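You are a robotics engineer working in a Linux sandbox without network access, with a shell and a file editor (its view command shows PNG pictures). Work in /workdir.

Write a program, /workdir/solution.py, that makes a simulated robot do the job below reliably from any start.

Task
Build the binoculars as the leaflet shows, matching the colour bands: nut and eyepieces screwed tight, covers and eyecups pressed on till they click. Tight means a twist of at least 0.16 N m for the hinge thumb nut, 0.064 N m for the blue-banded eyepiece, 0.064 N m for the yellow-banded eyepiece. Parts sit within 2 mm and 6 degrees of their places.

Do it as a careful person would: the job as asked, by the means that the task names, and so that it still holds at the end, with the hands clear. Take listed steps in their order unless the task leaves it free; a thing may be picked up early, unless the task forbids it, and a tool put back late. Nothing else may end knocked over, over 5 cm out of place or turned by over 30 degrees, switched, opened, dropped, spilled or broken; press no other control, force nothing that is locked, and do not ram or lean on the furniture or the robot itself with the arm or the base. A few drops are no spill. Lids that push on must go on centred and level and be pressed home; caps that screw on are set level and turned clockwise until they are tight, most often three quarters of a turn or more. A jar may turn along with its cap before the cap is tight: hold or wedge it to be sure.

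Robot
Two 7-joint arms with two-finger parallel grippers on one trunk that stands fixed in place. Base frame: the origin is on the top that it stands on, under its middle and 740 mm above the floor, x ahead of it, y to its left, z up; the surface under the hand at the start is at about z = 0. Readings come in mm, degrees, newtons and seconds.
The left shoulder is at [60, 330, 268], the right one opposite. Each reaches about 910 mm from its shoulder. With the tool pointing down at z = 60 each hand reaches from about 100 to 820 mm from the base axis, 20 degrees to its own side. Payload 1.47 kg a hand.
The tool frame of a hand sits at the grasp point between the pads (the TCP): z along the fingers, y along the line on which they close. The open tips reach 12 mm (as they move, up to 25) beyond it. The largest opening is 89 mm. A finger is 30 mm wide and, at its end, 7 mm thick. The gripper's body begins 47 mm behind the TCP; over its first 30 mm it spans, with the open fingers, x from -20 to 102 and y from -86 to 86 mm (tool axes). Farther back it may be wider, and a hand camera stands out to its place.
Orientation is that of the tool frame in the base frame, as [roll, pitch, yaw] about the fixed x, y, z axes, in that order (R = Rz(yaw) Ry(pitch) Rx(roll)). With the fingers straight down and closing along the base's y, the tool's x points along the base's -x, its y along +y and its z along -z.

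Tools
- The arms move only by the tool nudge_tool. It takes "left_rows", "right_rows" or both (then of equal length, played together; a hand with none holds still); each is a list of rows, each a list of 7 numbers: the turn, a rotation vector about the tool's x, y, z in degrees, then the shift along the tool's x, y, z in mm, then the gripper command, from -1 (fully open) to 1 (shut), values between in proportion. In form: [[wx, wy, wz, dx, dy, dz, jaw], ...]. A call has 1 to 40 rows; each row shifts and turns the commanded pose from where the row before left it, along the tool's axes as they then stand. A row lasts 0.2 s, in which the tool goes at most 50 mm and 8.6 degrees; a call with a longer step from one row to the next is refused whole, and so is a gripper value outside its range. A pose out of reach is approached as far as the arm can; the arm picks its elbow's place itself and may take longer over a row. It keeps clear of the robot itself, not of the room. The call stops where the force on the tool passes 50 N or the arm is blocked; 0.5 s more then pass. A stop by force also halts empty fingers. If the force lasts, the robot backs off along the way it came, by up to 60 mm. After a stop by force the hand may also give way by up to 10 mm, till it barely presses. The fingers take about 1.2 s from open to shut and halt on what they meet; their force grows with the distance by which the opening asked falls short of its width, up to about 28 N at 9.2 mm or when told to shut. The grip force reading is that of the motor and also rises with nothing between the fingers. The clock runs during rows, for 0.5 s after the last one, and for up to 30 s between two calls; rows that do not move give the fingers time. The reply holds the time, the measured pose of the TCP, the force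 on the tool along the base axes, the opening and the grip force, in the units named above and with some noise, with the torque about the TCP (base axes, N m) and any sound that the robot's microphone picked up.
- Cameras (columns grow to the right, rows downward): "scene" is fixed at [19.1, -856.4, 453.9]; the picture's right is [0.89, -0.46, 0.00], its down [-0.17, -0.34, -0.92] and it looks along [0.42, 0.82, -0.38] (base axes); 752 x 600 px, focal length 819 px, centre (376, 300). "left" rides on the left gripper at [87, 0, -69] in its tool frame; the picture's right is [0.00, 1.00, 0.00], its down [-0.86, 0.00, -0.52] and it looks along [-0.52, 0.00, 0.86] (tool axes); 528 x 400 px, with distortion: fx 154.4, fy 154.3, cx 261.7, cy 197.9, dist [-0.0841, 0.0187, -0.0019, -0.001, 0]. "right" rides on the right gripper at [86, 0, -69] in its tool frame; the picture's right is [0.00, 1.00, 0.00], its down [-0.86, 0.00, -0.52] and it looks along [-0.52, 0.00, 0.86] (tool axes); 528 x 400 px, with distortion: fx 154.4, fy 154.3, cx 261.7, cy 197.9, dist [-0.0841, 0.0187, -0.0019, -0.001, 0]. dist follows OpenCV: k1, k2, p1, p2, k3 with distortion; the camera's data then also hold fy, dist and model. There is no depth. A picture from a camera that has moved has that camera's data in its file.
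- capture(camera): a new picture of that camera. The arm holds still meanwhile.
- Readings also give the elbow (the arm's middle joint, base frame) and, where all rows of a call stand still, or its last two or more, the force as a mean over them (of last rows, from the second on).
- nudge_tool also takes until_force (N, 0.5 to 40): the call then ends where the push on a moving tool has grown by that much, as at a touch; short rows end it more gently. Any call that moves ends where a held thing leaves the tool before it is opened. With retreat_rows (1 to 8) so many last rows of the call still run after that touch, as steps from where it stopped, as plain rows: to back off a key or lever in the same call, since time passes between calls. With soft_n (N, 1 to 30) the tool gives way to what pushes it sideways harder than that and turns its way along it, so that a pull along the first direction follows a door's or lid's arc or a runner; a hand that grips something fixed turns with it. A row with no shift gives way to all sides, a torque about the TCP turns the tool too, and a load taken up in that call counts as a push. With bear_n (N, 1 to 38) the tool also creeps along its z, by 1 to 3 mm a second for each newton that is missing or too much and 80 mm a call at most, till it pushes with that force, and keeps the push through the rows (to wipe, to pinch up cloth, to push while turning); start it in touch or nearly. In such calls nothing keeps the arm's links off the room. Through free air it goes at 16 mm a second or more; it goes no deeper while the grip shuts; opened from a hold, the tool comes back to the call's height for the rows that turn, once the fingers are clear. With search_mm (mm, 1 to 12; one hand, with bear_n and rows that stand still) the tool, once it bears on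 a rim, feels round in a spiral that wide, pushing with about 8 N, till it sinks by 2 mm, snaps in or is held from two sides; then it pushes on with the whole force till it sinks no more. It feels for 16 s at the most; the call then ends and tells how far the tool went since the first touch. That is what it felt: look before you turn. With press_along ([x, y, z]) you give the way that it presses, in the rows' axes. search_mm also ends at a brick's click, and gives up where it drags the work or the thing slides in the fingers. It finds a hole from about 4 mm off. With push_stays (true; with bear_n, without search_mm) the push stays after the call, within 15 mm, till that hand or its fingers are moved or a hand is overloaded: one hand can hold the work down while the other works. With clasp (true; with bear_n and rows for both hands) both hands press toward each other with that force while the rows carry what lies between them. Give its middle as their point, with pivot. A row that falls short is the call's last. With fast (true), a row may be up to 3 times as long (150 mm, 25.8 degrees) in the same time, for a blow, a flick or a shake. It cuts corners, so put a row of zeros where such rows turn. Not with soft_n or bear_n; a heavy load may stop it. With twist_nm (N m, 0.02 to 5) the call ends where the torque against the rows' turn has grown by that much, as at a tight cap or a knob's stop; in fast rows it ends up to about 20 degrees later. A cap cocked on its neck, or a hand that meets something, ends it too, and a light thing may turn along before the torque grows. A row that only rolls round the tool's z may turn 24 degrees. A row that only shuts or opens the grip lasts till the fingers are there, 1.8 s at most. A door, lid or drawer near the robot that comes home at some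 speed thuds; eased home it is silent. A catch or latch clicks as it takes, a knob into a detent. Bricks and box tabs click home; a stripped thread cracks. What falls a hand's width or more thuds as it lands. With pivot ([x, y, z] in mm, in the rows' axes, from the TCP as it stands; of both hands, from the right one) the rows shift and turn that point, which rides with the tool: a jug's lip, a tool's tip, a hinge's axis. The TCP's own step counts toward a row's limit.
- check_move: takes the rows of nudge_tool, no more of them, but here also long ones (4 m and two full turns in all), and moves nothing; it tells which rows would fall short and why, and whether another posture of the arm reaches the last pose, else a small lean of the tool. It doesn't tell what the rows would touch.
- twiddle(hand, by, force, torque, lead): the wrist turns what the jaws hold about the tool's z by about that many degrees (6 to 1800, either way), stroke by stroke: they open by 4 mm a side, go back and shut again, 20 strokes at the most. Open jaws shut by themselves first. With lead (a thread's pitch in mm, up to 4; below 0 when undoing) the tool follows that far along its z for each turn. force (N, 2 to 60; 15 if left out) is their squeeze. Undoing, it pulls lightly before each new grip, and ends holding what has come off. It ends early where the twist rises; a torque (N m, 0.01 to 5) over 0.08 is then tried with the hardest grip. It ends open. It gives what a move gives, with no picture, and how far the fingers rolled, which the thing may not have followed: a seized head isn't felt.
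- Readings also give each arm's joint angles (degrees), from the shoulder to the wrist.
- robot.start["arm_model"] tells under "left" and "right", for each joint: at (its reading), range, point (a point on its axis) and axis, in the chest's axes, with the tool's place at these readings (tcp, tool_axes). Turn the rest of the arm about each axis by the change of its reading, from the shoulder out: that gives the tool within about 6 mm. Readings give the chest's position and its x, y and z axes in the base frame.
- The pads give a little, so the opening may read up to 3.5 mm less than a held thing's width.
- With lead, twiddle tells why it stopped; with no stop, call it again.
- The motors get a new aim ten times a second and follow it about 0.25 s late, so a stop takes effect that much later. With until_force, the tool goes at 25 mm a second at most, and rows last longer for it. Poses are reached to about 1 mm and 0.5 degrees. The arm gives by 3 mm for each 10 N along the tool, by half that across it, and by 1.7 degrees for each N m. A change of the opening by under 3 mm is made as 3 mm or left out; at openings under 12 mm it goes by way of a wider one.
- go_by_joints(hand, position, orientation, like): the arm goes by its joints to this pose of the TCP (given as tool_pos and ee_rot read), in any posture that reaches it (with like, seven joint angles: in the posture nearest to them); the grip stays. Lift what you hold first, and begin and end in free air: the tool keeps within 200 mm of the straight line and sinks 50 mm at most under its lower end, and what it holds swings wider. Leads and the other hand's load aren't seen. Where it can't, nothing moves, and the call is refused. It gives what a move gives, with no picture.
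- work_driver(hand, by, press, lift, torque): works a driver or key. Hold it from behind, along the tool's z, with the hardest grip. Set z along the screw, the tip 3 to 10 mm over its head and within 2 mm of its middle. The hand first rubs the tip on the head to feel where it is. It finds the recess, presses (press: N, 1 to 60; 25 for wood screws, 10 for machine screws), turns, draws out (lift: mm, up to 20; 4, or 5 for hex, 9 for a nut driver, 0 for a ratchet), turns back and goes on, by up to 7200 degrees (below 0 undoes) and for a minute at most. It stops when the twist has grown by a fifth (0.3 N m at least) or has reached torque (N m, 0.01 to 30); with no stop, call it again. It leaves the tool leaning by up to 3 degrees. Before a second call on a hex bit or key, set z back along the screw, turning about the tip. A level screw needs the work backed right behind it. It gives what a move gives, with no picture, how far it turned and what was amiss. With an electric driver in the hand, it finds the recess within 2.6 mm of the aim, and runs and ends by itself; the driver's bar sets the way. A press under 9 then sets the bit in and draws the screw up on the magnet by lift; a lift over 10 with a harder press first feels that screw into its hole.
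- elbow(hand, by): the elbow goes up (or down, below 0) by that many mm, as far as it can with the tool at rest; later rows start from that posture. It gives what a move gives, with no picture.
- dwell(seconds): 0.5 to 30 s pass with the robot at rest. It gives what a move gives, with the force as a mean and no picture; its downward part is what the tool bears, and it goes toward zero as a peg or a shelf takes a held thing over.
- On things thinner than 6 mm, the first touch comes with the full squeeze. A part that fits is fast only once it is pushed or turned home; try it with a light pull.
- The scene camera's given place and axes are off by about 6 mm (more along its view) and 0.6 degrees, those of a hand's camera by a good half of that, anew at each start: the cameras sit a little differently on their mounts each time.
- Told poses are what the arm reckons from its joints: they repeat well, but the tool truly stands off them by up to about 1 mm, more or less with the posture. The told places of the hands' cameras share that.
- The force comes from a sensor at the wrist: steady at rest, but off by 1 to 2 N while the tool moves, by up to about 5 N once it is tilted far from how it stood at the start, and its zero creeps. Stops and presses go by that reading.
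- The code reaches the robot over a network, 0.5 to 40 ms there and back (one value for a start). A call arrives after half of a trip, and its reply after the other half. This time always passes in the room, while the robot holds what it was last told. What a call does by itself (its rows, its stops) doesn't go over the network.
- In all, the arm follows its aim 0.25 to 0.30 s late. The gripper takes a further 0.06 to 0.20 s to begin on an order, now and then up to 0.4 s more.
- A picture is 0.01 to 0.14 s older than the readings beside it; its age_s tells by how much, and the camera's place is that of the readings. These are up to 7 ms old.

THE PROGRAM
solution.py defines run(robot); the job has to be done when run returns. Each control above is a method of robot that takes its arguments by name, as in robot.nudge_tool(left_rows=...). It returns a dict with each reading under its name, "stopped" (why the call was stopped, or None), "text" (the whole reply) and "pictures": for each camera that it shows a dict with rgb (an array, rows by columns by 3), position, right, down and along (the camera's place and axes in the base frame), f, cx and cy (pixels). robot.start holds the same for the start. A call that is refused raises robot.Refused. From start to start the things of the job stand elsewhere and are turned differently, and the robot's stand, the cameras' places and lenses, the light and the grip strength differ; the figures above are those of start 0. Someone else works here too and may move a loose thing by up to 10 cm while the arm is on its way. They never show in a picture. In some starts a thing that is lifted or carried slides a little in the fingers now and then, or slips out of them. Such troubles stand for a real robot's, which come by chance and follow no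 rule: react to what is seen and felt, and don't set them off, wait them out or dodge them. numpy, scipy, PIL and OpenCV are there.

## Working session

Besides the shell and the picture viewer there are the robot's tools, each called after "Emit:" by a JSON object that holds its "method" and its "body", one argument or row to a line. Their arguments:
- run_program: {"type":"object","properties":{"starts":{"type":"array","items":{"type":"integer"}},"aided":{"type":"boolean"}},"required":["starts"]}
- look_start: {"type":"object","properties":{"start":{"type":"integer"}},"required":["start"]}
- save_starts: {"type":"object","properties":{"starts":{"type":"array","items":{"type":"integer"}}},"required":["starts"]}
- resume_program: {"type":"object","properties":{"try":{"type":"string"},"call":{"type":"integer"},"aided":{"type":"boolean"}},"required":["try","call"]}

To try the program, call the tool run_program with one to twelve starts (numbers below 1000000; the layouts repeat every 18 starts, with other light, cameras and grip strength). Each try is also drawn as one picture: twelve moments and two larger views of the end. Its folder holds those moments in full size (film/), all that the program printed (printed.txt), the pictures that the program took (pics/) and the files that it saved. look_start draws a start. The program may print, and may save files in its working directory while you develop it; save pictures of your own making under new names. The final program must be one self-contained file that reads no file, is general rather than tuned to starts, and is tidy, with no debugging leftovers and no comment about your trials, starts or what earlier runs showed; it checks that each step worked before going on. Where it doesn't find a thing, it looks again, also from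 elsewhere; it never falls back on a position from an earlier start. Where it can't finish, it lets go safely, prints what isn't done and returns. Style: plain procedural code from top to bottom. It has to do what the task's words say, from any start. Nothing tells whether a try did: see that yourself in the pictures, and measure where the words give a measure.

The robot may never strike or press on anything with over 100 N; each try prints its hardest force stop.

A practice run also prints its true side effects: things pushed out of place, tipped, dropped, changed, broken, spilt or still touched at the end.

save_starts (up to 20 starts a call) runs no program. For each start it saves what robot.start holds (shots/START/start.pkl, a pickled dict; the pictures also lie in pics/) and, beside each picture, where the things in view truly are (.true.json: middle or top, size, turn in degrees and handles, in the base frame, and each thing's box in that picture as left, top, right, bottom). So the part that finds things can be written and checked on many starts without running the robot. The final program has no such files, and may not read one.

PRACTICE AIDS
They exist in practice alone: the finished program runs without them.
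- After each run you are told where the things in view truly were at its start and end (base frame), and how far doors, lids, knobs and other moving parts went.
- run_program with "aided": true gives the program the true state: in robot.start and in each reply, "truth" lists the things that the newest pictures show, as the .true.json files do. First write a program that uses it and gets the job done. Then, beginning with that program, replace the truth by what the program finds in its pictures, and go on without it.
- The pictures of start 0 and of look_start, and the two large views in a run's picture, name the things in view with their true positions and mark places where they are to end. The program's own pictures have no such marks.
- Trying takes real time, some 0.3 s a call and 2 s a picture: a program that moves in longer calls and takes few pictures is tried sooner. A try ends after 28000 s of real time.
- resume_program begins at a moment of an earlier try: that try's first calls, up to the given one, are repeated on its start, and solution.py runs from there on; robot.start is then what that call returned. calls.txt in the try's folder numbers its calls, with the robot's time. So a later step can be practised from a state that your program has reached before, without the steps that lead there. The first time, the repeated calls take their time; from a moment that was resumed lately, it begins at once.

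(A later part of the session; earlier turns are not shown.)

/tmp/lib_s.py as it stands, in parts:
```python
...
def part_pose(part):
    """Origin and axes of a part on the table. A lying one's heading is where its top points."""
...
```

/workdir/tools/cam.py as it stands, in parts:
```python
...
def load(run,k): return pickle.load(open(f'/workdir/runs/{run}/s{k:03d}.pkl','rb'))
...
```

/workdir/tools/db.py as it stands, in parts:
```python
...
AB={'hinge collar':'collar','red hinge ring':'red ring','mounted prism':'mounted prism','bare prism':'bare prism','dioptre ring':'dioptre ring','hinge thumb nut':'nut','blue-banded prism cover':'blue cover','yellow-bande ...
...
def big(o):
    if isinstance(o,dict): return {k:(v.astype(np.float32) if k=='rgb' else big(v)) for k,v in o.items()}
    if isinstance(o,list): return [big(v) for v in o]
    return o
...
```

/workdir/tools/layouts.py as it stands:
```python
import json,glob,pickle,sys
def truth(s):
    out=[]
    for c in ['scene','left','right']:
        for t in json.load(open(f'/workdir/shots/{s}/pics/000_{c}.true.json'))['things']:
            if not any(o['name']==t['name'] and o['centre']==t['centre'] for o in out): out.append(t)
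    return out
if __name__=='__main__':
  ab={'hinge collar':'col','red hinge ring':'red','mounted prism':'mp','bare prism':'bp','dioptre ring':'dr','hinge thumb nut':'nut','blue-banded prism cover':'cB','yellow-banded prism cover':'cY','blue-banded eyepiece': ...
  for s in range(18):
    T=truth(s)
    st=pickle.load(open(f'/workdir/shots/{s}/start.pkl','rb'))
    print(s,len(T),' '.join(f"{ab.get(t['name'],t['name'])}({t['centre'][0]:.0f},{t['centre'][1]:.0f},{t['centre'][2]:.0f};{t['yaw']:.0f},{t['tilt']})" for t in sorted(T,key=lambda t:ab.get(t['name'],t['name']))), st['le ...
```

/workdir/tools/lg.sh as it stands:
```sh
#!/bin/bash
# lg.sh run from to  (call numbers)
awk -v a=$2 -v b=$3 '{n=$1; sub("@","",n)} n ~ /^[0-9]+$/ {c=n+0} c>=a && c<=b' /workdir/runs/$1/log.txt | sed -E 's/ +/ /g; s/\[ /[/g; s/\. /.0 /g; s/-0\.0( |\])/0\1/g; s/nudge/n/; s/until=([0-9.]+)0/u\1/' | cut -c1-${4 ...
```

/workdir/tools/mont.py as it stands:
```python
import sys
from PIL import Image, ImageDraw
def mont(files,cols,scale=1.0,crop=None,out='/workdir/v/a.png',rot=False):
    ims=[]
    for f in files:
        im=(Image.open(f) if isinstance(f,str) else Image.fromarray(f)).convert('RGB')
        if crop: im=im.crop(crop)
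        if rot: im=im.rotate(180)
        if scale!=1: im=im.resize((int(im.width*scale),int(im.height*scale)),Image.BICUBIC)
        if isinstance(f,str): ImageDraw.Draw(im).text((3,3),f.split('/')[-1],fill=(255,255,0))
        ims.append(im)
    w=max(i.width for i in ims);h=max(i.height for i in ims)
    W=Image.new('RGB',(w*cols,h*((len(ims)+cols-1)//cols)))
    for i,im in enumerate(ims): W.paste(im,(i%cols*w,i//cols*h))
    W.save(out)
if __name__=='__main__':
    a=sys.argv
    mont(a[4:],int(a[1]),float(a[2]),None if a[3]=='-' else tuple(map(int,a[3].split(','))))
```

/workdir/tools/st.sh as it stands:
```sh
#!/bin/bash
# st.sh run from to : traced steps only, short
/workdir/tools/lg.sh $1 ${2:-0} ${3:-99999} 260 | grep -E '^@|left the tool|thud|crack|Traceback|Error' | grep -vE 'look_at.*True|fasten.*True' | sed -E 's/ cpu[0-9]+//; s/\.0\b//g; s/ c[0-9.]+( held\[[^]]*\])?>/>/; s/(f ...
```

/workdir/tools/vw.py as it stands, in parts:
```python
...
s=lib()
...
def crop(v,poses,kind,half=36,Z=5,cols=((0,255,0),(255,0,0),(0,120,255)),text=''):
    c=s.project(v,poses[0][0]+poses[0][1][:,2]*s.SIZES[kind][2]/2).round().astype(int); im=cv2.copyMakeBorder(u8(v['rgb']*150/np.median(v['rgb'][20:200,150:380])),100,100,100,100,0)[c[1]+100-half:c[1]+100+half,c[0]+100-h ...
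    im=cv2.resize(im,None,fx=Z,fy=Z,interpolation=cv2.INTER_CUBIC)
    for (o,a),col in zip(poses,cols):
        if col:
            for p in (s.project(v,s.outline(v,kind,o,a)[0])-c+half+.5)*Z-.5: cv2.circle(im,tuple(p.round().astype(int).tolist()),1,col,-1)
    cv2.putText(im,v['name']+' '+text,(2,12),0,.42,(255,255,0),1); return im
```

```bash
cd /workdir; tools/lg.sh 031_start1 104 146 140; echo; tools/lg.sh 031_start4 146 187 140 | sed -n '1,12p;28,44p'
```

```text
 104 228s l n10 u2.5 [316.2 0.8 131.2] [92.8 0 0.1] F [-0.5 0.0 0.2] M [0.01, -0.04, 0.01] gap 23.6 STOP stopped in row 8 (left hand): the f
@104 228s feel_in <left seat nut [297.6 -174.0 ] 0 spec[15.0 0.0 0.0 2.5 0.0 ] c0.4 held[-0.1 0 28.0 ]> [316.1 0.3 131.2] [92.8 0 0.0 ] 1.70
 105 233s l n24 twist=0.08 [316.1 0.7 130.3] [165.0 0.1 -0.1] F [0.4 0.0 -2.8] M [-0.02, 0.0, 0.02] gap 23.6 
 106 234s l n1 [316.5 0.0 131.4] [165.1 0.1 -0.1] F [0.1 0.0 0.0 ] M [-0.01, -0.02, 0.01] gap 32.9 
 107 237s l n13 [316.5 0.5 131.1] [93.2 0 0.2] F [0.1 -0.4 0.2] M [0.06, -0.01, 0.01] gap 32.9 q [36 -2 16 136 1 46 144] 
 108 238s l n1 [316.6 0.5 131.2] [92.9 0 0.2] F [0.3 0.0 0.2] M [0.0, 0.02, 0.0] gap 32.9 
 109 239s l n1 [316.5 0.5 131.1] [93.4 0 0.2] F [-0.5 -0.3 0.0 ] M [0.02, -0.06, 0.02] gap 23.6 
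 110 246s l n24 twist=0.08 [315.9 1.2 131.4] [165.1 -0.1 0.2] F [0.3 0.5 0.2] M [-0.09, 0.01, 0.01] gap 23.6 
 111 247s l n1 [316.3 0.7 130.6] [165.1 -0.1 0.2] F [0.1 0.2 0.0 ] M [-0.04, -0.03, 0.01] gap 32.9 
 112 250s l n13 [316.1 0.4 131.1] [93.9 -0.2 -0.1] F [0.2 0.1 0.3] M [-0.03, 0.0, 0.01] gap 32.9 q [31 -2 21 137 1 45 145] 
 113 251s l n1 [315.8 0.6 132.4] [93.6 -0.2 -0.1] F [-0.3 0.3 0.2] M [-0.05, -0.08, 0.01] gap 32.9 
 114 253s l n1 [315.7 0.7 132.4] [93.6 0.1 0.0 ] F [-0.3 -0.9 0.3] M [-0.01, -0.01, 0.01] gap 23.6 
 115 260s l n24 twist=0.08 [316.0 0.9 132.4] [165.8 0.1 0.0 ] F [0.3 -0.5 0.3] M [-0.02, -0.02, 0.02] gap 23.6 
 116 262s l n1 [315.9 1.0 132.1] [165.8 0.1 0.0 ] F [0.4 -0.1 0.1] M [0.01, 0.02, 0.01] gap 32.5 
 117 265s l n13 [316.1 1.1 131.5] [93.7 0 -0.1] F [-0.1 -0.1 0.4] M [-0.01, -0.05, 0.01] gap 32.5 q [28 -2 24 137 1 46 145] 
 118 266s l n1 [316.2 1.3 132.9] [93.9 0 -0.1] F [0.0 0.2 0.0 ] M [-0.05, -0.03, 0.02] gap 32.5 
 119 267s l n1 [316.0 1.3 132.9] [93.9 0 -0.1] F [-0.3 0.3 0.2] M [-0.06, -0.04, 0.01] gap 23.6 
 120 274s l n24 twist=0.08 [316.4 0.5 132.1] [165.8 0.1 0.0 ] F [0.4 -0.5 0.1] M [0.02, 0.01, 0.04] gap 23.6 
 121 276s l n1 [316.5 0.7 133.2] [165.7 0 0.0 ] F [0.1 0.1 0.0 ] M [-0.01, -0.03, 0.01] gap 32.9 
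 122 279s l n13 [316.1 1.0 132.5] [93.7 -0.1 -0.1] F [0.2 0.2 0.0 ] M [-0.03, -0.01, 0.01] gap 32.9 q [26 -2 26 136 1 46 145] 
 123 280s l n1 [316.1 1.0 132.4] [93.7 -0.1 -0.1] F [-0.1 0.0 -0.1] M [-0.01, -0.04, 0.01] gap 32.9 
 124 281s l n1 [316.1 1.0 132.5] [93.7 -0.1 -0.1] F [0.3 -0.3 0.4] M [0.03, 0.01, 0.01] gap 23.9 
 125 289s l n24 twist=0.08 [316.6 0.8 132.1] [166.0 0 0.] F [0.1 0.0 0.1] M [-0.03, -0.02, 0.01] gap 23.9 
 126 290s l n1 [316.9 0.8 133.4] [165.7 0.1 0.0 ] F [0.0 0.1 -0.3] M [-0.02, -0.04, 0.01] gap 32.9 
 127 294s l n13 [316.2 0 133.0 ] [93.4 0 -0.1] F [0.2 -0.2 0.0 ] M [0.02, -0.01, 0.02] gap 32.9 q [25 -2 28 136 1 46 145] 
 128 295s l n1 [316.2 0 133.1] [93.4 -0.1 -0.2] F [0.1 0.0 0.5] M [-0.01, -0.02, 0.01] gap 32.9 
 129 296s l n1 [316.0 0.1 133.1] [93.4 0.1 0.0 ] F [0.2 -0.1 0.2] M [0.03, -0.03, 0.02] gap 23.9 
 130 302s l n24 twist=0.08 [316.1 0.9 132.0 ] [165.5 0 0.0 ] F [0.4 -0.4 0.2] M [-0.03, -0.05, 0.04] gap 23.9 
 131 303s l n1 [316.2 0.5 132.7] [165.4 0.1 0.0 ] F [0.0 0.0 0.3] M [-0.01, -0.03, 0.01] gap 32.5 
 132 306s l n13 [316.1 0.2 132.3] [93.9 0 -0.1] F [0.1 -0.2 0.0 ] M [0.03, -0.01, 0.01] gap 32.5 q [24 -2 28 136 1 46 145] 
 133 307s l n1 [316.0 0.6 132.3] [93.6 0 -0.1] F [0.1 0.2 0.0 ] M [-0.03, -0.01, 0.0] gap 32.5 
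 134 308s l n1 [315.9 0.6 132.3] [93.7 0 -0.1] F [-0.4 -0.2 0.2] M [0.0, -0.03, 0.03] gap 23.6 
 135 314s l n24 twist=0.08 [316.3 1.0 132.8] [165.9 0 0.0 ] F [0.2 0.1 0.1] M [-0.02, 0.01, 0.01] gap 23.6 
 136 316s l n1 [316.3 1.1 132.5] [165.9 0 0.0 ] F [0.2 -0.3 0.0 ] M [0.03, 0.0, 0.01] gap 32.5 
 137 319s l n13 [316.3 1.2 132.2] [94.0 0.1 0.2] F [-0.2 -0.1 0.1] M [0.01, -0.05, 0.01] gap 32.5 q [24 -2 28 136 2 46 145] 
 138 320s l n1 [316.4 0.8 133.4] [93.7 0 0.2] F [0.1 -0.1 0.2] M [0.01, -0.01, 0.01] gap 32.5 
 139 322s l n1 [316.5 0.9 134.8] [94.2 0 0.1] F [-0.5 1.2 3.6] M [-0.01, -0.01, 0.02] gap 0.0 
@139 322s screw_tight <left seat nut [297.6 -174.0 ] 0 spec[15.0 0.0 0.0 2.5 0.0 ] c0.4 held[-0.1 0 28.0 ]> 0.01 -> False cpu0
@139 322s fasten <left seat nut [297.6 -174.0 ] 0 spec[15.0 0.0 0.0 2.5 0.0 ] c0.4 held[-0.1 0 28.0 ]> [0.0 0.0 103.3] 0.01 -> False cpu0
 140 323s l n1 [316.5 0.7 133.7] [94.2 0 0.1] F [0.3 -0.2 0.4] M [0.02, 0.01, 0.01] gap 35.9 
 141 324s l n4 [315.9 0.7 181.6] [92.9 -0.1 0.0 ] F [0.0 -0.5 0.3] M [0.07, -0.04, 0.0] gap 35.9 
 142 328s l n17 u4.0 [316.3 1.2 133.9] [92.9 -0.1 0.0 ] F [0.0 0.1 0.1] M [-0.02, -0.03, 0.01] gap 35.9 
 143 330s l n1 [316.0 0.6 135.0 ] [92.9 0 0.0 ] F [-0.7 0.7 3.3] M [0.05, 0.02, 0.0] gap 0.0 
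 144 331s l n1 [316.1 0.8 133.6] [92.9 0 0.0 ] F [0.0 0.1 0.2] M [-0.02, -0.02, 0.01] gap 35.9 
 145 332s l n5 [316.2 0.6 188.3] [93.0 -0.1 0.0 ] F [0.0 -0.3 0.2] M [0.04, -0.03, 0.0] gap 35.9 
@145 332s take_back <left seat nut [297.6 -174.0 ] 0 spec[15.0 0.0 0.0 2.5 0.0 ] c0.4 held[-0.1 0 28.0 ]> [316.2 0.8 131.2] [92.8 0 0.0 ] ->
 146 334s l n1 [316.3 0.4 188.6] [92.6 -0.1 0.0 ] F [0.3 -0.2 0.1] M [0.03, 0.02, 0.0] gap 88.7 

 146 333s l n10 u2.5 [316.0 -48.9 130.3] [89.0 -0.1 -0.2] F [0.0 0.2 0.2] M [0.0, 0.0, 0.01] gap 23.9 STOP stopped in row 8 (left hand): the
@146 333s feel_in <left seat nut [233.4 -270.8] 0 spec[150.0 0.0 0.0 2.5 0.0 ] c0.5 held[-0.4 -0.1 27.2]> [316.0 -49.2 130.3] [89.1 0 0.0 ] 
 147 341s l n24 twist=0.08 [315.9 -48.9 129.7] [161.3 0.3 0.2] F [-0.1 0.0 -2.7] M [-0.01, 0.04, 0.02] gap 23.9 
 148 342s l n1 [316.0 -49.0 130.1] [161.4 -0.1 0.5] F [0.3 0.0 0.3] M [0.0, 0.02, 0.01] gap 33.2 
 149 345s l n13 [316.0 -48.8 130.0 ] [85.0 0 -0.1] F [0.0 0.1 0.0 ] M [-0.02, -0.02, 0.01] gap 33.2 q [34 6 22 128 -3 47 143] 
 150 346s l n1 [316.0 -48.8 130.0 ] [84.7 0 -0.1] F [0.1 0.0 -0.1] M [-0.01, 0.0, 0.01] gap 33.2 
 151 347s l n1 [316.0 -48.8 130.0 ] [85.2 0 0.0 ] F [0.2 0.0 0.2] M [-0.01, 0.0, 0.01] gap 23.9 
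 152 354s l n24 twist=0.08 [315.9 -48.8 129.7] [156.9 0.1 0.2] F [0.3 0.1 0.2] M [-0.04, -0.01, 0.02] gap 23.9 
 153 356s l n1 [316.2 -49.5 130.2] [156.9 0.1 0.2] F [0.1 0.0 0.1] M [0.0, -0.01, 0.01] gap 33.2 
 154 360s l n13 [316.0 -49.4 129.8] [85.3 -0.1 -0.1] F [0.0 0.1 0.2] M [-0.02, -0.02, 0.01] gap 33.2 q [35 6 22 128 -3 47 143] 
 155 360s l n1 [316.1 -49.5 129.8] [85.0 -0.1 -0.1] F [0.0 0.0 0.1] M [0.0, -0.02, 0.01] gap 33.2 
 156 362s l n1 [315.9 -49.7 131.0 ] [85.0 -0.1 -0.1] F [-0.6 0.4 0.4] M [-0.02, -0.03, 0.01] gap 23.9 
 172 416s l n24 twist=0.08 [315.7 -48.7 130.6] [157.4 0.2 0.0 ] F [0.2 -0.2 0.1] M [0.0, -0.01, 0.01] gap 23.7 
 173 418s l n1 [316.1 -49.2 131.0 ] [157.4 0.3 0.0 ] F [0.1 0.0 0.1] M [0.0, -0.02, 0.0] gap 32.3 
 174 421s l n13 [315.9 -48.9 130.8] [85.5 0 0.1] F [0.1 0.0 0.3] M [-0.01, -0.01, 0.01] gap 32.3 q [36 6 20 128 -2 47 143] 
 175 421s l n1 [316.0 -48.7 130.7] [85.3 0.1 0.1] F [-0.1 -0.1 0.2] M [0.01, -0.04, 0.01] gap 32.3 
 176 422s l n1 [316.0 -48.9 131.8] [85.3 0.1 0.1] F [-0.2 0.3 0.1] M [-0.01, -0.03, 0.01] gap 23.9 
 177 430s l n24 twist=0.08 [315.5 -48.6 130.9] [157.5 -0.1 0.1] F [0.1 0.0 0.3] M [-0.03, -0.01, 0.01] gap 23.9 
 178 432s l n1 [315.8 -49.0 131.2] [157.5 -0.1 0.1] F [-0.1 0.2 0.3] M [-0.03, -0.04, 0.01] gap 33.2 
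 179 435s l n13 [315.4 -49.0 131.4] [85.3 0 -0.1] F [0.0 0.2 0.2] M [-0.03, -0.03, 0.01] gap 33.2 q [36 5 20 128 -3 47 143] 
 180 436s l n1 [315.5 -48.8 131.2] [85.1 0 -0.1] F [-0.1 0.2 0.1] M [-0.03, -0.04, 0.01] gap 33.2 
 181 437s l n1 [315.5 -48.8 131.3] [85.1 0 -0.1] F [0.3 0.3 0.5] M [-0.04, 0.0, 0.0] gap 23.9 
 182 440s l n24 twist=0.08 [315.5 -49.1 130.8] [-69.1 0.1 0.0 ] F [0.2 -0.6 0.1] M [0.0, -0.03, -0.08] gap 23.9 STOP stopped in row 14 (left
 183 441s l n1 [315.7 -49.1 130.7] [-70.4 0.2 -0.1] F [0.5 0.5 0.1] M [-0.02, 0.05, 0.06] gap 23.9 
 184 442s l n1 [315.8 -49.1 130.7] [-72.3 0.2 -0.1] F [0.5 0.1 0.1] M [0.0, 0.04, 0.15] gap 23.9 
 185 443s l n1 [315.8 -49.1 130.7] [-74.4 0.2 -0.1] F [-0.1 0.0 0.4] M [0.01, -0.05, 0.22] gap 23.9 
 186 443s l n1 [315.8 -49.1 130.7] [-76.1 0.2 -0.1] F [0.1 0.0 0.3] M [-0.02, -0.02, 0.22] gap 23.9 
 187 444s l n1 [315.8 -49.1 130.7] [-78.3 0.2 -0.1] F [0.0 0.0 0.4] M [-0.01, 0.0, 0.24] gap 23.9 
@187 444s screw_tight <left seat nut [233.4 -270.8] 0 spec[150.0 0.0 0.0 2.5 0.0 ] c0.5 held[-0.4 -0.1 27.2]> 0.01 -> True cpu0
```

```bash
cd /workdir; tools/st.sh 031_start4 920 9999 110 | head -40; tools/lg.sh 031_start4 1036 1056 190
```

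```text
@920 1830s take -> True
 945 1888s l n10 [398.8 362.5 225.9] [-135 0.2 -0.1] F [0.2 0 0.9] M [0.02, -0.04, 0.06] gap 88.8 q [1 -25 -6 
@954 1900s take_stock [14] -> None
@955 1900s choose <left seat eyecup [325.7 -232.2] 0 spec[15 0 0 4 0]>
@965 1918s take -> True
@990 1955s feel_in -> True
@993 1958s push left 6 -> False
@1000 1969s touch_top left [304.9 -13.6 158.8] (90 -90) 24 -> 0.07
@1005 1973s push left 40 -> True
@1006 1975s do_step eyecup [-11 36 141.] 146 -> True
@1006 1975s choose None
@1038 2040s take_stock [14] -> None
@1040 2052s choose <right seat eyecup [311.4 -634.8] 0 spec[270 0 0 4 0]>
@1050 2063s take -> True
 1069 2109s r n26 [250.2 -659.6 320.4] [-60 0 0.1] F [0.2 -0.8 -0.4] M [0.1, 0.03, 0] gap 88.3 q [-112 -28 42 
 1071 2116s l n32 [239.9 150.6 212.8] [-165.1 0.2 0 ] F [0.2 -0.1 0.8] M [0.04, -0.02, 0.07] gap 88.8 q [-1 -5
@1084 2135s take_stock [14] -> None
@1093 2149s choose <left move eyecup [-34.5 -77 ] 0 spec[270 -30 12 9 7.]>
@1096 2160s look_at -> False
@1128 2227s take_stock [14] -> None
@1128 2227s choose None
@1161 2299s take_stock [14] -> None
@1161 2299s choose None
@1194 2371s take_stock [14] -> None
@1194 2371s choose None
@1225 2433s take_stock [14] -> None
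@1225 2433s choose None
@1225 2433s do_step eyecup [-11 -36 141.] 146 -> False
 1037 2040s r n10 [182.6 -1.7 225.8] [30.0 -0.2 0.0 ] F [0.5 -0.5 -0.6] M [0.07, 0.05, -0.01] gap 88.8 q [-7 -55 59 136 45 83 0] 
@1038 2040s take_stock [14] -> None cpu5

 <eyecup [311.4 -634.8] 0 fit0.86 sup0.74>
 1039 2052s r n27 [249.8 -659.1 319.8] [-60.0 0.1 -0.2] F [0.4 -0.6 -0.6] M [0.08, 0.04, -0.01] gap 88.8 q [-109 -27 40 121 17 81 -16] 
@1040 2052s choose_grip eyecup [-11.0 -36.0 141.] [0] -> <right seat eyecup [311.4 -634.8] 0 spec[270 0 0 4 0] c0.3> cpu0
 1041 2053s r n1 [249.9 -659.0 319.7] [-60.0 0.1 -0.2] F [0.4 -0.5 -0.5] M [0.06, 0.05, -0.02] gap 46.8 
 1042 2056s r n10 [311.7 -634.1 102.6] [-90.2 -0.3 -0.1] F [0.2 -0.7 -0.2] M [0.09, 0.02, -0.01] gap 46.8 q [-129 -11 79 142 17 42 27] 
 truth look_at rubber eyecup [311.0, -637.0, 9.0] 37.0 0 in tool [3.4 0.5 93.6]
@1043 2056s look_at <right seat eyecup [311.0 -638.8] 0 spec[270 0 0 4 0] c0.3> -> True cpu0
 looked <eyecup [311.0 -638.8] 0 fit0.86 sup0.62>
 1044 2057s r n3 [311.1 -638.6 86.7] [-89.9 0 0.1] F [-0.2 -0.6 -0.3] M [0.08, -0.04, -0.01] gap 46.8 
 1045 2059s r n3 u4.0 [310.9 -638.7 60.5] [-89.9 0 0.0 ] F [0.3 -0.7 -0.2] M [0.09, 0.04, -0.01] gap 46.8 
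 truth take rubber eyecup [311.0, -637.0, 9.0] 37.0 0 in tool [-1.7 -0.1 51.5]
 measured <eyecup [310.8 -638.7] 0 fit0.86 sup0.60>
 1047 2060s r n4 u4.0 [311.2 -638.8 48.4] [-90.0 0 0.] F [0.4 -0.6 -0.4] M [0.08, 0.05, 0.0] gap 46.8 
 1048 2062s r n7 u4.0 [310.4 -638.9 27.6] [-90.0 0 0.] F [0.4 -0.8 -0.2] M [0.11, 0.04, 0.0] gap 46.8 
 1049 2063s r n1 [310.5 -638.9 28.3] [-90.0 0 0.] F [0.3 -0.4 0.1] M [0.1, 0.03, 0.0] gap 21.6 
 truth seat_in_hand rubber eyecup [311.0, -637.0, 9.0] 39.0 0 in tool [-1.9 -0.5 19.3]
@1050 2063s take <right seat eyecup [310.8 -638.7] 0 spec[270 0 0 4 0] c0.3 held[-0.2 0 28.5]> -> True cpu0
 1051 2064s r n2 [310.5 -639.1 42.6] [-90.0 0 0.] F [0.4 -0.8 -0.8] M [0.1, 0.04, 0.0] gap 21.6 
 1052 2070s r n28 [306.0 -85.5 189.4] [89.9 0.2 0.0 ] F [0.4 -0.8 -0.5] M [0.11, 0.06, 0.0] gap 63.6 q [-15 -38 54 143 33 66 -73] 
 1053 2076s r n22 [248.7 -658.6 319.2] [-59.9 0.1 0.2] F [0.3 -0.8 -0.5] M [0.11, 0.04, -0.02] gap 46.1 q [-100 -24 33 121 13 80 -12] 
 1054 2077s r n1 [248.8 -658.6 319.5] [-59.9 0.1 0.2] F [0.4 -0.9 -0.5] M [0.11, 0.05, -0.01] gap 88.3 
 1055 2084s r n32 [242.5 -194.4 211.2] [164.9 0.2 0.0 ] F [0.3 -0.7 -0.8] M [0.09, 0.03, -0.01] gap 88.3 q [3 -58 27 159 23 78 -152] 
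```

```bash
cd /workdir; tools/lg.sh 031_start4 917 926 170; echo; tools/lg.sh 031_start4 963 1006 150 | cut -c1-150; ls runs/031_start4/pics | tail -5; ls runs/031_start4/pics | wc -l; ls runs/031_start4/film; grep -n -i "eyecup\|cover" runs/031_start4/printed.txt | head
```

```text
 917 1827s r n4 u4.0 [225.2 97.6 48.6] [45.4 -0.3 0.0 ] F [0.5 -0.3 -0.3] M [0.03, 0.05, -0.01] gap 45.6 
 918 1829s r n7 u4.0 [224.8 97.7 28.2] [44.9 -0.2 0.0 ] F [0.3 -0.2 -0.5] M [0.0, 0.02, -0.02] gap 45.6 
 919 1830s r n1 [224.7 97.5 28.1] [44.9 0.2 -0.1] F [0.2 -0.6 0.3] M [0.0, 0.03, -0.01] gap 21.6 
 truth seat_in_hand rubber eyecup [224.0, 97.0, 9.0] 157.0 0 in tool [-0.9 -0.2 19.1]
@920 1830s take <right seat eyecup [225.1 97.6] 0 spec[45 0 0 4 0] c0.4 held[0.3 0 28.3]> -> True cpu0
 921 1831s r n3 [225.1 97.2 43.1] [44.9 0.2 -0.1] F [0.2 -0.3 -0.5] M [0.03, 0.01, 0.0] gap 21.6 
 922 1834s r n11 [304.9 -13.8 188.5] [89.8 0.3 0.2] F [0.3 -0.4 -0.4] M [0.05, 0.03, 0.0] gap 65.9 q [-3 -18 52 135 17 57 -51] 
 923 1840s r n25 [251.5 -659.1 319.7] [-59.8 0.2 0.0 ] F [0.4 -0.1 -0.6] M [0.01, 0.04, -0.01] gap 53.6 q [-67 -19 6 121 2 78 -2] 
 924 1841s r n1 [251.6 -659.0 319.6] [-59.8 0.2 0.0 ] F [0.3 -0.2 -0.7] M [0.03, 0.02, -0.01] gap 88.8 
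 925 1848s r n32 [239.9 -151.1 226.9] [165.0 -0.2 -0.3] F [0.3 -0.2 -0.5] M [0.01, 0.03, -0.01] gap 88.8 q [21 -49 20 154 15 73 -136] 

 963 1916s l n7 u4.0 [326.3 -231.7 29.0 ] [15.0 0.1 0.0 ] F [0.2 -0.2 0.8] M [0.04, -0.02, 0.06] gap 46.8 
 964 1918s l n1 [326.4 -232.3 29.2] [15.1 0.2 0.0 ] F [0.7 -0.1 2.4] M [0.06, -0.01, 0.06] gap 21.1 
 truth seat_in_hand rubber eyecup [324.0, -233.0, 9.0] -19.0 0 in tool [-2.6 0.1 20.2]
@965 1918s take <left seat eyecup [326.6 -232.4] 0 spec[15 0 0 4 0] c0.4 held[0.0 0 29.4]> -> True cpu0
 966 1919s l n2 [326.6 -231.9 44.2] [15.0 0.1 0.0 ] F [0.2 -0.2 0.7] M [0.05, -0.02, 0.06] gap 21.1 
 967 1922s l n15 [304.8 -13.6 189.3] [90.0 0 0.] F [0.5 -0.3 0.7] M [0.07, 0.01, 0.06] gap 34.4 q [-34 -45 76 127 46 73 109] 
 truth feel_in rubber eyecup [305.0, -16.0, 169.0] 56.0 0 in tool [-2.4 0.2 20.3]
 969 1924s l n3 u4.0 [304.4 -13.5 179.6] [90.0 -0.1 0.0 ] F [0.3 -0.1 0.8] M [0.05, -0.02, 0.06] gap 34.9 
 970 1926s l n14 u2.5 [304.5 -13.4 174.8] [90.0 -0.1 0.0 ] F [0.1 -0.2 1.3] M [0.06, -0.01, 0.06] gap 34.9 STOP stopped in row 8 (left hand): the forc
 971 1927s l n4 [305.9 -13.9 177.1] [90.0 -0.1 0.0 ] F [0.0 -0.3 0.5] M [0.07, -0.07, 0.06] gap 34.9 
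 972 1928s l n12 u2.5 [305.8 -13.7 175.4] [90.0 -0.1 0.0 ] F [-0.2 -0.2 1.1] M [0.05, -0.06, 0.06] gap 34.9 STOP stopped in row 5 (left hand): the for
 973 1930s l n4 [305.8 -13.5 177.4] [90.0 -0.1 0.0 ] F [0.1 -0.3 0.7] M [0.06, -0.05, 0.06] gap 34.9 
 974 1931s l n12 u2.5 [305.6 -13.3 175.4] [90.0 -0.1 0.0 ] F [-0.1 0.0 1.3] M [0.04, -0.03, 0.06] gap 34.9 STOP stopped in row 5 (left hand): the forc
 975 1933s l n4 [304.5 -12.8 178.3] [90.5 0.3 -0.4] F [0.3 -0.1 0.5] M [0.04, -0.02, 0.05] gap 34.9 
 976 1934s l n12 u2.5 [304.7 -12.8 174.4] [90.5 0.3 -0.4] F [0.0 -0.2 0.6] M [0.09, -0.03, 0.06] gap 34.9 STOP stopped in row 6 (left hand): the force
 977 1936s l n4 [304.1 -13.6 177.4] [90.0 0 0.] F [0.1 -0.1 0.6] M [0.03, -0.04, 0.05] gap 34.9 
 978 1937s l n11 u2.5 [304.0 -12.9 174.4] [90.0 0 0.] F [0.1 0.0 0.9] M [0.07, -0.02, 0.06] gap 34.9 STOP stopped in row 5 (left hand): the force on t
 979 1938s l n4 [304.1 -14.5 177.5] [90.0 0 0.] F [0.2 -0.2 0.6] M [0.06, -0.03, 0.06] gap 34.9 
 980 1940s l n11 u2.5 [304.2 -14.7 175.2] [90.0 0 0.] F [0.1 0.0 1.1] M [0.02, -0.03, 0.06] gap 34.9 STOP stopped in row 5 (left hand): the force on t
 981 1941s l n4 [304.9 -15.6 178.2] [90.0 0 0.] F [0.3 -0.2 0.6] M [0.05, -0.02, 0.05] gap 34.9 
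 982 1943s l n12 u2.5 [305.4 -14.9 175.3] [90.0 0 0.] F [0.5 -0.2 0.7] M [0.06, 0.0, 0.06] gap 34.9 STOP stopped in row 5 (left hand): the force on th
 983 1944s l n4 [306.3 -13.5 177.3] [90.0 0 0.] F [0.1 -0.1 0.7] M [0.04, -0.05, 0.05] gap 34.9 
 984 1946s l n12 u2.5 [306.7 -13.9 175.3] [90.0 0 0.] F [0.1 -0.2 0.9] M [0.05, -0.03, 0.05] gap 34.9 STOP stopped in row 5 (left hand): the force on 
 985 1947s l n4 [306.2 -12.3 177.5] [90.0 0 0.] F [0.3 -0.3 0.7] M [0.06, -0.02, 0.05] gap 34.9 
 986 1948s l n12 u2.5 [306.4 -12.5 175.1] [90.0 0 0.] F [0.3 -0.1 1.1] M [0.05, 0.01, 0.06] gap 34.9 STOP stopped in row 5 (left hand): the force on t
 987 1950s l n4 [305.9 -11.5 177.5] [90.0 0 0.] F [0.3 -0.3 0.7] M [0.07, -0.01, 0.05] gap 34.9 
 988 1952s l n12 u2.5 [305.8 -11.9 174.9] [90.0 0 0.] F [0.2 -0.2 1.2] M [0.06, 0.0, 0.05] gap 34.9 STOP stopped in row 6 (left hand): the force on th
 989 1953s l n4 [303.9 -11.6 176.9] [90.0 0 0.] F [0.4 -0.3 0.7] M [0.07, -0.01, 0.05] gap 34.9 
 990 1955s l n12 u2.5 [304.2 -11.5 170.7] [90.0 0 0.] F [0.2 0.1 1.4] M [0.02, -0.01, 0.05] gap 34.9 STOP stopped in row 10 (left hand): the force on 
@990 1955s feel_in <left seat eyecup [326.6 -232.4] 0 spec[15 0 0 4 0] c0.4 held[0.0 0 29.4]> [304.9 -13.7 170.2] [90.1 0 0.0 ] 5.00 -> True cpu0
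 991 1956s l n2 [304.7 -11.9 170.6] [90.0 -0.1 0.0 ] F [-0.4 0.6 5.5] M [0.05, 0.01, 0.05] gap 34.9 
 992 1957s l n2 [304.6 -11.9 170.6] [90.0 -0.2 -0.1] F [-0.3 0.2 7.1] M [0.02, 0.01, 0.05] gap 34.9 
 993 1958s l n2 [304.7 -12.0 170.5] [90.3 0 0.1] F [-1.0 0.6 9.6] M [0.05, 0.04, 0.03] gap 34.9 
@993 1958s push left 6 -> False cpu0
 truth let_go rubber eyecup [305.0, -14.0, 150.0] 56.0 0 in tool [-2.0 0.3 20.5]
 995 1960s l n1 [304.6 -12.0 170.6] [90.3 0 0.1] F [0.2 0.0 0.9] M [0.02, -0.03, 0.05] gap 46.3 
 996 1961s l n5 [303.8 -11.5 222.0 ] [90.3 0 0.1] F [0.2 -0.2 0.6] M [0.05, -0.03, 0.05] gap 46.8 
 997 1963s l n4 [304.8 -13.1 212.0 ] [90.3 0 0.1] F [0.1 -0.1 1.0 ] M [0.04, -0.05, 0.05] gap 46.3 
 998 1964s l n1 [304.8 -13.1 212.0 ] [90.3 0 0.1] F [0.3 -0.2 0.9] M [0.05, -0.02, 0.05] gap 23.7 
 999 1967s l n13 u4.0 [304.9 -13.2 187.6] [89.9 0.1 0.1] F [0.3 0.0 0.8] M [0.02, -0.02, 0.05] gap 23.7 
 1000 1969s l n11 u2.5 [305.1 -13.6 183.8] [89.8 0.1 0.1] F [0.1 0.0 1.3] M [0.03, -0.03, 0.05] gap 23.7 STOP stopped in row 6 (left hand): the force 
@1000 1969s touch_top left [304.9 -13.6 158.8] (90 -90) 24 -> 0.07 cpu0
 1001 1970s l n2 [305.3 -13.8 183.7] [89.8 0 0.1] F [-1.1 0.7 5.6] M [0.07, 0.02, 0.05] gap 23.7 
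 1002 1970s l n2 [305.2 -13.8 183.7] [89.8 -0.1 0.1] F [-1.1 0.6 9.0 ] M [0.04, 0.04, 0.05] gap 23.7 
 1003 1971s l n2 [305.4 -13.9 183.5] [89.8 -0.1 0.1] F [-2.3 1.6 13.4] M [0.08, 0.1, 0.05] gap 23.9 
 1004 1972s l n2 [305.6 -14.0 183.7] [89.8 -0.1 0.2] F [-3.9 2.6 18.0 ] M [0.13, 0.18, 0.05] gap 24.4 
 1005 1973s l n2 [305.4 -14.0 182.5] [89.8 -0.1 0.2] F [-3.5 2.6 19.8] M [0.13, 0.22, 0.06] gap 24.4 heard: pop, snap
@1005 1973s push left 40 -> True cpu0
 1006 1975s l n4 [304.9 -13.8 222.4] [89.8 0.1 0.1] F [0.4 0.0 0.6] M [0.02, 0.0, 0.05] gap 23.7 heard: snap
@1006 1975s fasten <left seat eyecup [326.6 -232.4] 0 spec[15 0 0 4 0] c0.4 held[0.0 0 29.4]> [-11.0 36.0 141.] 0.06 -> True cpu0
@1006 1975s do_step eyecup [-11.0 36.0 141.] 146 -> True cpu9
@1006 1975s choose_grip eyecup [-11.0 -36.0 141.] [0] -> None cpu0
992_right.png
994_right.json
994_right.png
996_right.json
996_right.png
674
00_0s.png
01_56s.png
02_136s.png
03_238s.png
04_390s.png
05_612s.png
06_843s.png
07_1167s.png
08_1441s.png
09_1785s.png
10_2088s.png
11_2446s.png
1:Not fitted: eyecup
```

```bash
cd /workdir; tools/st.sh 031_start12 0 9999 130 | grep -v "feel_in -> True\|take -> True" | sed -n '14,50p'; echo; tools/st.sh 031_start15 0 9999 130 | grep -v "feel_in -> True\|take -> True" | sed -n '14,45p'
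```

```text
@197 450s touch_top left [315.7 149.9 109.9] range(0, 360, 30) 14 -> 0.27
@198 451s do_step nut [0 0 103.3] 105 -> True
@200 456s choose <right seat mounted prism [121.8 68.1] 84 spec[270 0 0 10.5 -6 ]>
@218 489s do_step mounted prism [-1.2 35.8 63 ] 89 -> True
@220 498s choose <right move mounted prism [308.9 291.1] 89 spec[0 0 0 10 0.]>
@239 532s put_down -> True
@240 532s choose <right seat mounted prism [160 60.] 76 spec[90 0 0 10.5 6 ]>
@258 561s do_step mounted prism [-1.2 -35.8 63 ] 89 -> True
@261 571s choose <right seat bare prism [372.1 -55.5] 102 spec[0 0 0 7 0]>
@287 612s do_step bare prism [9 45.8 83 ] 88 -> True
@332 626s choose <left move bare prism [188.5 260.8] 160 spec[0 30 -12 5 0]>
@350 658s put_down -> True
@353 667s choose <right seat bare prism [220 -20.] -65 spec[0 0 0 7 0]>
@371 699s do_step bare prism [9 -45.8 83 ] 88 -> True
@373 706s choose <left stand blue cover [341 476.8] 81 spec[0 -30 0 13 -3]>
@391 734s put_down -> True
@577 856s choose None
@612 926s take_stock [14] -> None
@615 951s choose <left seat blue cover [413.7 592 ] 269 spec[270 0 0 21 0]>
@619 956s choose <left seat blue cover [412 589.5] 172 spec[270 0 0 21 0]>
@623 962s choose <left seat blue cover [419.9 604.4] 173 spec[270 0 0 21 0]>
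@633 974s take -> False
@664 1034s take_stock [14] -> None
@666 1055s choose <left stand blue cover [414 587.1] 96 spec[0 -30 0 13 -3]>
@670 1059s choose <left stand blue cover [415.5 609.1] 100 spec[0 -30 0 13 -3]>
@680 1071s take -> False
@712 1135s take_stock [14] -> None
@714 1154s choose <left stand blue cover [419.4 587.1] 115 spec[0 -30 0 13 -3]>
@718 1158s choose <left stand blue cover [414.3 604.4] 124 spec[0 -30 0 13 -3]>
@722 1161s choose <left stand blue cover [410.1 614.4] 119 spec[0 -30 0 13 -3]>
@740 1189s put_down -> True
@742 1193s choose <left seat blue cover [420 600.] 37 spec[90 0 0 21 0]>
@746 1197s choose <left seat blue cover [422.3 598.9] -53 spec[90 0 0 21 0]>
@794 1270s feel_in -> False
@802 1284s put_down -> True
@805 1291s choose <left seat blue cover [380 580.] -52 spec[90 0 0 21 0]>
@853 1360s feel_in -> False

@160 355s choose <right move mounted prism [194.2 68.9] 170 spec[0 0 0 10 0.]>
@164 360s choose <right move mounted prism [188.9 62 ] 142 spec[0 0 -12 10 0.]>
@182 387s put_down -> True
@183 387s choose <right seat mounted prism [160 80.] 76 spec[90 0 0 10.5 -6 ]>
@201 418s do_step mounted prism [-1.2 35.8 63 ] 89 -> True
@203 426s choose <left move mounted prism [102.7 -7.5] 132 spec[180 -30 0 10 0.]>
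@224 455s put_down -> True
@226 455s choose <left seat mounted prism [180 -140.] 104 spec[270 0 0 10.5 -6 ]>
@244 486s do_step mounted prism [-1.2 -35.8 63 ] 89 -> True
@246 492s choose <right seat bare prism [298.5 -110.8] 10 spec[0 0 0 7 0]>
@264 522s do_step bare prism [9 45.8 83 ] 88 -> True
@266 530s choose <left move bare prism [332.6 85.1] 31 spec[0 0 12 5 7]>
@269 536s choose None
@300 596s take_stock [14] -> None
@302 618s choose <left move bare prism [333.2 88.6] 25 spec[0 0 12 5 7]>
@305 626s choose None
@336 684s take_stock [14] -> None
@338 708s choose <left move bare prism [340.9 93.8] 39 spec[0 0 12 5 7]>
@341 715s choose None
@372 773s take_stock [14] -> None
@372 773s choose None
@403 847s take_stock [14] -> None
@404 847s choose <left move bare prism [334.1 88.6] 29 spec[0 0 12 5 7]>
@407 870s choose None
@438 928s take_stock [14] -> None
@440 951s choose <left move bare prism [340.4 95.1] 42 spec[0 0 12 5 7]>
@443 958s choose None
@474 1016s take_stock [14] -> None
@476 1037s choose <left move bare prism [331.9 85.9] 33 spec[0 0 12 5 7]>
@479 1044s choose None
@479 1044s do_step bare prism [9 -45.8 83 ] 88 -> False
```

```bash
cd /workdir; tools/lg.sh 031_start12 383 396 200 | cut -c1-200; echo ...; tools/lg.sh 031_start12 570 577 200;  tools/lg.sh 031_start12 612 619 170 | grep -i "truth\|looked\|<"; echo; tools/lg.sh 031_start15 266 269 200; tools/lg.sh 031_start15 338 341 200 | grep "truth\|looked"; tools/lg.sh 031_start12 286 332 250 | grep SHORT | head -3
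```

```text
@383 720s take <left stand blue cover [340.9 477.2] 81 spec[0 -30 0 13 -3] c0.3 held[-24.5 -0.1 24.8]> -> True cpu0
 385 721s l n3 [340.4 474.8 53.3] [81.4 -30.1 -0.2] F [-0.3 -0.2 -0.2] M [0.02, -0.04, 0.01] gap 59.1 
 386 726s l n18 [412.7 594.4 95.2] [36.6 60.1 0.2] F [-0.3 0.2 -0.3] M [-0.04, 0.01, -0.04] gap 59.1 q [-159 -52 119 163 -14 -77 46] 
 387 729s l n13 u4.0 [412.9 594.1 44.5] [36.6 60.1 0.2] F [-0.1 -0.1 -0.5] M [0.01, -0.01, 0.02] gap 59.1 
 388 732s l n19 u2.5 [412.9 594.5 33.5] [36.7 60.1 0.1] F [-0.4 0.3 0.7] M [-0.07, -0.01, -0.05] gap 59.1 STOP stopped in row 13 (left hand): the force on the tool changed by as muc
 truth let_go blue-banded prism cover [420.0, 600.0, 36.0] -143.0 1 in tool [6.6 -0.2 6.5]
 390 733s l n1 [412.9 594.5 33.4] [36.7 60.1 0.1] F [-0.7 0.2 0.1] M [-0.02, -0.04, -0.06] gap 71.3 
 391 734s l n5 [374.5 565.4 61.5] [36.7 60.1 0.2] F [-0.3 0.3 0.0 ] M [-0.02, -0.02, -0.05] gap 71.3 
@391 734s put_down <left stand blue cover [420.0 600.] -53 spec[0 -30 0 13 -3] c0.3 held[-24.5 -0.1 24.8]> [0.0 46.0 59.2] -> True cpu0
 392 735s l n12 [375.0 565.5 87.2] [36.6 60.1 0.2] F [-0.5 -0.2 -0.1] M [0.02, -0.05, -0.01] gap 71.3 q [-157 -58 122 170 -9 -86 50] 
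 393 738s l n9 u8.0 [374.8 565.3 106.2] [36.7 60.1 0.1] F [0.3 -0.4 -0.2] M [0.04, 0.01, 0.08] gap 71.3 
 SHORT left row 2, 3, 4, 5, 6, 7, 8, 9 (row 2: the arm would meet the robot's body; short by 8.0 mm and 8.0 degrees; another posture of the arm reaches the last pose)
 395 739s l n12 [374.8 565.3 106.1] [36.7 60.1 0.1] F [0.2 -0.3 -0.2] M [0.03, 0.0, 0.06] gap 71.3 q [-172 -34 134 172 -8 -79 25] 
 396 739s l n8 u8.0 [374.8 565.3 106.1] [36.7 60.1 0.1] F [0.1 -0.1 0.0 ] M [0.0, 0.02, 0.04] gap 71.3 
 SHORT left row 2, 8, 9, 10, 11, 12, 13, 15 (row 2: the arm would meet the robot's body; short by 2.0 mm and 4.0 degrees; another posture of the arm reaches the last pose)
...
 570 852s l n8 u8.0 [374.8 565.3 106.1] [36.7 60.1 0.1] F [0.1 -0.3 -0.2] M [0.04, -0.01, 0.06] gap 71.3 
 SHORT left row 2, 3, 4, 5, 6, 7, 8, 9, 10, 11, 12, 13, 14, 15, 16, 17, 18, 19 (row 2: the arm would meet the robot's body; short by 6.0 mm and 8.0 degrees; another posture of the arm reaches the last
 572 854s l n12 [374.8 565.3 106.1] [36.7 60.1 0.1] F [-0.1 -0.1 0.0 ] M [0.0, 0.0, 0.02] gap 71.3 q [-172 -34 134 172 -8 -79 25] 
 573 854s l n8 u8.0 [374.8 565.3 106.1] [36.7 60.1 0.1] F [-0.2 -0.2 -0.1] M [0.02, -0.02, 0.03] gap 71.3 
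 SHORT left row 2, 3, 4, 5, 6, 7, 8, 9, 10, 11, 12, 13, 14, 15, 16, 17, 18, 19 (row 2: the arm would meet the robot's body; short by 6.0 mm and 8.0 degrees; another posture of the arm reaches the last
 575 855s l n12 [374.8 565.3 106.1] [36.7 60.1 0.1] F [-0.1 0.0 -0.1] M [0.0, -0.02, 0.01] gap 71.3 q [-172 -34 134 172 -8 -79 25] 
 576 856s l n8 u8.0 [374.8 565.3 106.1] [36.7 60.1 0.1] F [-0.1 0.1 -0.1] M [-0.01, -0.01, 0.0] gap 71.3 
 SHORT left row 2, 3, 4, 5, 6, 7, 8, 9, 10, 11, 12, 13 (row 2: the arm would meet the robot's body; short by 9.0 mm and 8.0 degrees; another posture of the arm reaches the last pose)
@577 856s choose_grip blue cover [0.0 46.0 59.2] [0] -> None cpu13
 <eyecup [298.7 -89.0 ] 0 fit0.99 sup0.76> 
 <eyecup [461.1 264.7] 0 fit0.98 sup0.75> 
 <blue eyepiece [486.5 488.5] 336 fit0.93 sup0.72 lying0> 
 <yellow cover [179.5 -200.3] 336 fit0.93 sup0.55 lying0> 
 <yellow eyepiece [500.4 -76.7] 285 fit0.91 sup0.72 lying0> 
 <dioptre ring [190.9 162.4] 0 fit0.90 sup0.76> 
 <dioptre ring [112.6 -58.9] 0 fit0.90 sup0.66> 
 <blue cover [413.7 592.0 ] 269 fit0.79 sup0.40>
@615 951s choose_grip blue cover [0.0 46.0 59.2] [0] -> <left seat blue cover [413.7 592.0 ] 269 spec[270 0 0 21 0] c0.7> cpu0
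 truth look_at blue-banded prism cover [420.0, 600.0, 36.0] -143.0 0 in tool [-6.6 10.4 120.2]
@618 956s look_at <left seat blue cover [412.0 589.5] 172 spec[270 0 0 21 0] c0.7> -> True cpu0
 looked <blue cover [412.0 589.5] 172 fit0.79 sup0.32>
@619 956s choose_grip blue cover [0.0 46.0 59.2] [0] -> <left seat blue cover [412.0 589.5] 172 spec[270 0 0 21 0] c0.7> cpu0

@266 530s choose_grip bare prism [9.0 -45.8 83.0 ] [0] -> <left move bare prism [332.6 85.1] 31 spec[0 0 12 5 7] c3.3> cpu1
 267 531s l n1 [252.0 660.2 317.8] [59.8 -0.3 -0.1] F [0.2 0.5 -0.3] M [-0.08, 0.03, 0.0] gap 31.9 
 268 536s l n23 [331.5 84.1 129.6] [-58.7 0.1 -0.1] F [0.0 0.5 -0.6] M [-0.08, 0.01, 0.0] gap 31.9 q [36 -11 6 147 2 45 -18] 
 truth look_at bare prism [339.0, 93.0, 10.0] 34.0 0 in tool [-3.9 -11.2 119.6]
@269 536s look_at <left move bare prism [309.9 93.8] 59 spec[0 0 12 5 7] c3.3> -> True cpu1
 looked <bare prism [309.9 93.8] 59 fit0.92 sup0.44>
@269 536s choose_grip bare prism [9.0 -45.8 83.0 ] [0] -> None cpu0
 truth look_at bare prism [339.0, 93.0, 10.0] 34.0 0 in tool [-1.2 2.4 94.3]
 looked <bare prism [318.3 95.9] 91 fit0.95 sup0.41>
 SHORT right row 6, 7, 8, 9 (row 6: the arm would meet the other arm; short by 13.0 mm and 2.0 degrees; no clear posture reaches the last pose from here; it does with the tool turned by [-14.0, 5.0, 0.0] degrees a
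 SHORT right row 6, 7, 8 (row 6: the arm would meet the other arm; short by 13.0 mm and 2.0 degrees; another posture of the arm reaches the last pose)
 SHORT right row 6, 7, 8 (row 6: the arm would meet the other arm; short by 13.0 mm and 2.0 degrees; another posture of the arm reaches the last pose)
```

```bash
cd /workdir; cat tools/vw.py tools/sv.py | head -80
```

```text
from db import *; import cv2
s=lib()
def views(pat,tags=None,kind=''):
    for f in sorted(glob.glob(f'/workdir/runs/{pat}/view*.pkl')):
        idx=f.rsplit('/',1)[0]+'/index.pk'
        if idx not in IDX:
            try: IDX[idx]=pickle.load(open(idx,'rb'))
            except Exception:
                IDX[idx]={}
                for g in glob.glob(idx[:-8]+'view*.pkl'):
                    v=pickle.load(open(g,'rb')); IDX[idx][g]=(v['tag'],v['grip']['part']['kind'] if v['grip'] else '')
                pickle.dump(IDX[idx],open(idx,'wb'))
        t,k=IDX[idx][f]
        if (tags is None or t in tags) and kind in k:
            v=big(pickle.load(open(f,'rb'))); v['name']=f.split('/')[-2].split('start')[1]+':'+f[-8:-4]; yield v
IDX={}
def true_of(v):
    g=v['grip']; k=g['part']['kind']; ref=v['position']+15*v['axes'][:,2] if v['tag']!='take' else g['part']['place']
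    T=[t for t in v['truth'] or [] if AB.get(t['name'])==k]
    return min(T,key=lambda t:np.linalg.norm(t['centre']-ref)) if T else None
def believed(v):
    g=v['grip']
    if 'held' in g: return v['position']+v['axes']@g['held'][0],v['axes']@g['held'][1]
    return s.part_pose(g['part'])
def crop(v,poses,kind,half=36,Z=5,cols=((0,255,0),(255,0,0),(0,120,255)),text=''):
    c=s.project(v,poses[0][0]+poses[0][1][:,2]*s.SIZES[kind][2]/2).round().astype(int); im=cv2.copyMakeBorder(u8(v['rgb']*150/np.median(v['rgb'][20:200,150:380])),100,100,100,100,0)[c[1]+100-half:c[1]+100+half,c[0]+100-half:c[0]+100+half]
    im=cv2.resize(im,None,fx=Z,fy=Z,interpolation=cv2.INTER_CUBIC)
    for (o,a),col in zip(poses,cols):
        if col:
            for p in (s.project(v,s.outline(v,kind,o,a)[0])-c+half+.5)*Z-.5: cv2.circle(im,tuple(p.round().astype(int).tolist()),1,col,-1)
    cv2.putText(im,v['name']+' '+text,(2,12),0,.42,(255,255,0),1); return im
from vw import *
def survey(run,first):
    fs=[f for f in sorted(glob.glob(f'/workdir/runs/{run}/view*.pkl')) if int(f[-8:-4])>=first][:14]
    st=sorted(f for f in glob.glob(f'/workdir/runs/{run}/state*.pk'))
    st=[f for f in st if int(f[-7:-3])<=first][-1:] or st[:1]
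    s.state.clear(); s.state.update(big(pickle.load(open(st[0],'rb'))))
    V=[s.aim(big(pickle.load(open(f,'rb')))) for f in fs]
    T={}
    for v in V:
        for t in v['truth'] or []:
            if t['name'] in AB: T[(t['name'],round(t['centre'][0]/25),round(t['centre'][1]/25))]=t
    return V,list(T.values())
def show(tone):
    l,a,b=tone[...,0],tone[...,1],tone[...,2]
    M=np.linalg.inv(np.float32([[1/3,1,.5],[1/3,-1,.5],[1/3,0,-1]]))
    return u8(np.exp(tone@M)*130-10)[::-1,::-1]
def patch(tone,xy,h=32,Z=4):
    i,j=int((xy[0]+40)/2),int((xy[1]+640)/2)
    return cv2.resize(show(np.pad(tone,((h,h),(h,h),(0,0)))[i:i+2*h,j:j+2*h]),None,fx=Z,fy=Z,interpolation=cv2.INTER_CUBIC)
```

```bash
cd /workdir/tools; cat db.py | head -40; cat > t1.py <<'E'
from vw import *
ims=[]
for run,calls in (('031_start15',(269,341,407)),('031_start12',(618,622))):
    for c in calls:
        f=[g for g in sorted(glob.glob(f'/workdir/runs/{run}/view*.pkl')) if int(g[-8:-4])>=c][0]
        v=big(pickle.load(open(f,'rb'))); v['name']=run[-2:]+':'+f[-8:-4]
        g=v['grip']; k=g['part']['kind']; t=[t for t in v['truth'] if AB.get(t['name'])==k]; t=min(t,key=lambda t:np.linalg.norm(t['centre']-g['part']['place']))
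        p=dict(g['part'],place=np.array(t['centre'])*[1,1,0],heading=t['yaw']+(90 if 'cover' in k else 0))
        ims.append(crop(v,[s.part_pose(p)],k,half=75,Z=2))
mont(ims,5)
E
python3 t1.py
```

```text
import sys,glob,pickle,numpy as np; sys.path.insert(0,'/workdir/tools')
from layouts import truth
from mont import mont
np.set_printoptions(precision=2,suppress=True,linewidth=170)
AB={'hinge collar':'collar','red hinge ring':'red ring','mounted prism':'mounted prism','bare prism':'bare prism','dioptre ring':'dioptre ring','hinge thumb nut':'nut','blue-banded prism cover':'blue cover','yellow-banded prism cover':'yellow cover','blue-banded eyepiece':'blue eyepiece','yellow-banded eyepiece':'yellow eyepiece','rubber eyecup':'eyecup'}
BODY=np.array([(316,-50),(316,0),(316,-50),(316,50),(316,-50),(316,-100),(266,0),(216,0),(216,100),(316,-50),(316,-50),(266,-50),(316,150),(316,50),(316,50),(266,50),(266,100),(316,50)],float)
LEAF={1:(601,58,-90),2:(608,-139,-85),3:(636,-15,-94),4:(614,-25,-94),5:(616,-149,-91),7:(520,-66,-96),8:(506,33,-93),9:(639,-17,-91),10:(635,-120,-92),11:(584,-75,-94),12:(629,182,-86),14:(620,36,-87),15:(577,111,-84),16:(585,97,-94)}
def conv(t):
    k=AB[t['name']]; return (k,t['centre'][0],t['centre'][1],t['yaw']+(-22 if 'cover' in k else 180 if 'eyepiece' in k else 0))
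TRUTH=[[conv(t) for t in truth(s) if t['name'] in AB] for s in range(18)]
TRUTH[11].append(('bare prism',48,103,39))
def big(o):
    if isinstance(o,dict): return {k:(v.astype(np.float32) if k=='rgb' else big(v)) for k,v in o.items()}
    if isinstance(o,list): return [big(v) for v in o]
    return o
def data(L): return big(pickle.load(open(glob.glob(f'/workdir/runs/01[78]_start{108+L}/data.pkl')[0],'rb')))
def lib(*names):
    import types; m=types.ModuleType('s'); src=''.join(open(f).read() for f in sorted(glob.glob('/workdir/src/*.py')) if not names or f.split('/')[-1][0] in names); open('/tmp/lib_s.py','w').write(src); exec(compile(src,'/tmp/lib_s.py','exec'),m.__dict__); return m
def u8(a): return np.clip(a,0,255).astype(np.uint8)
```

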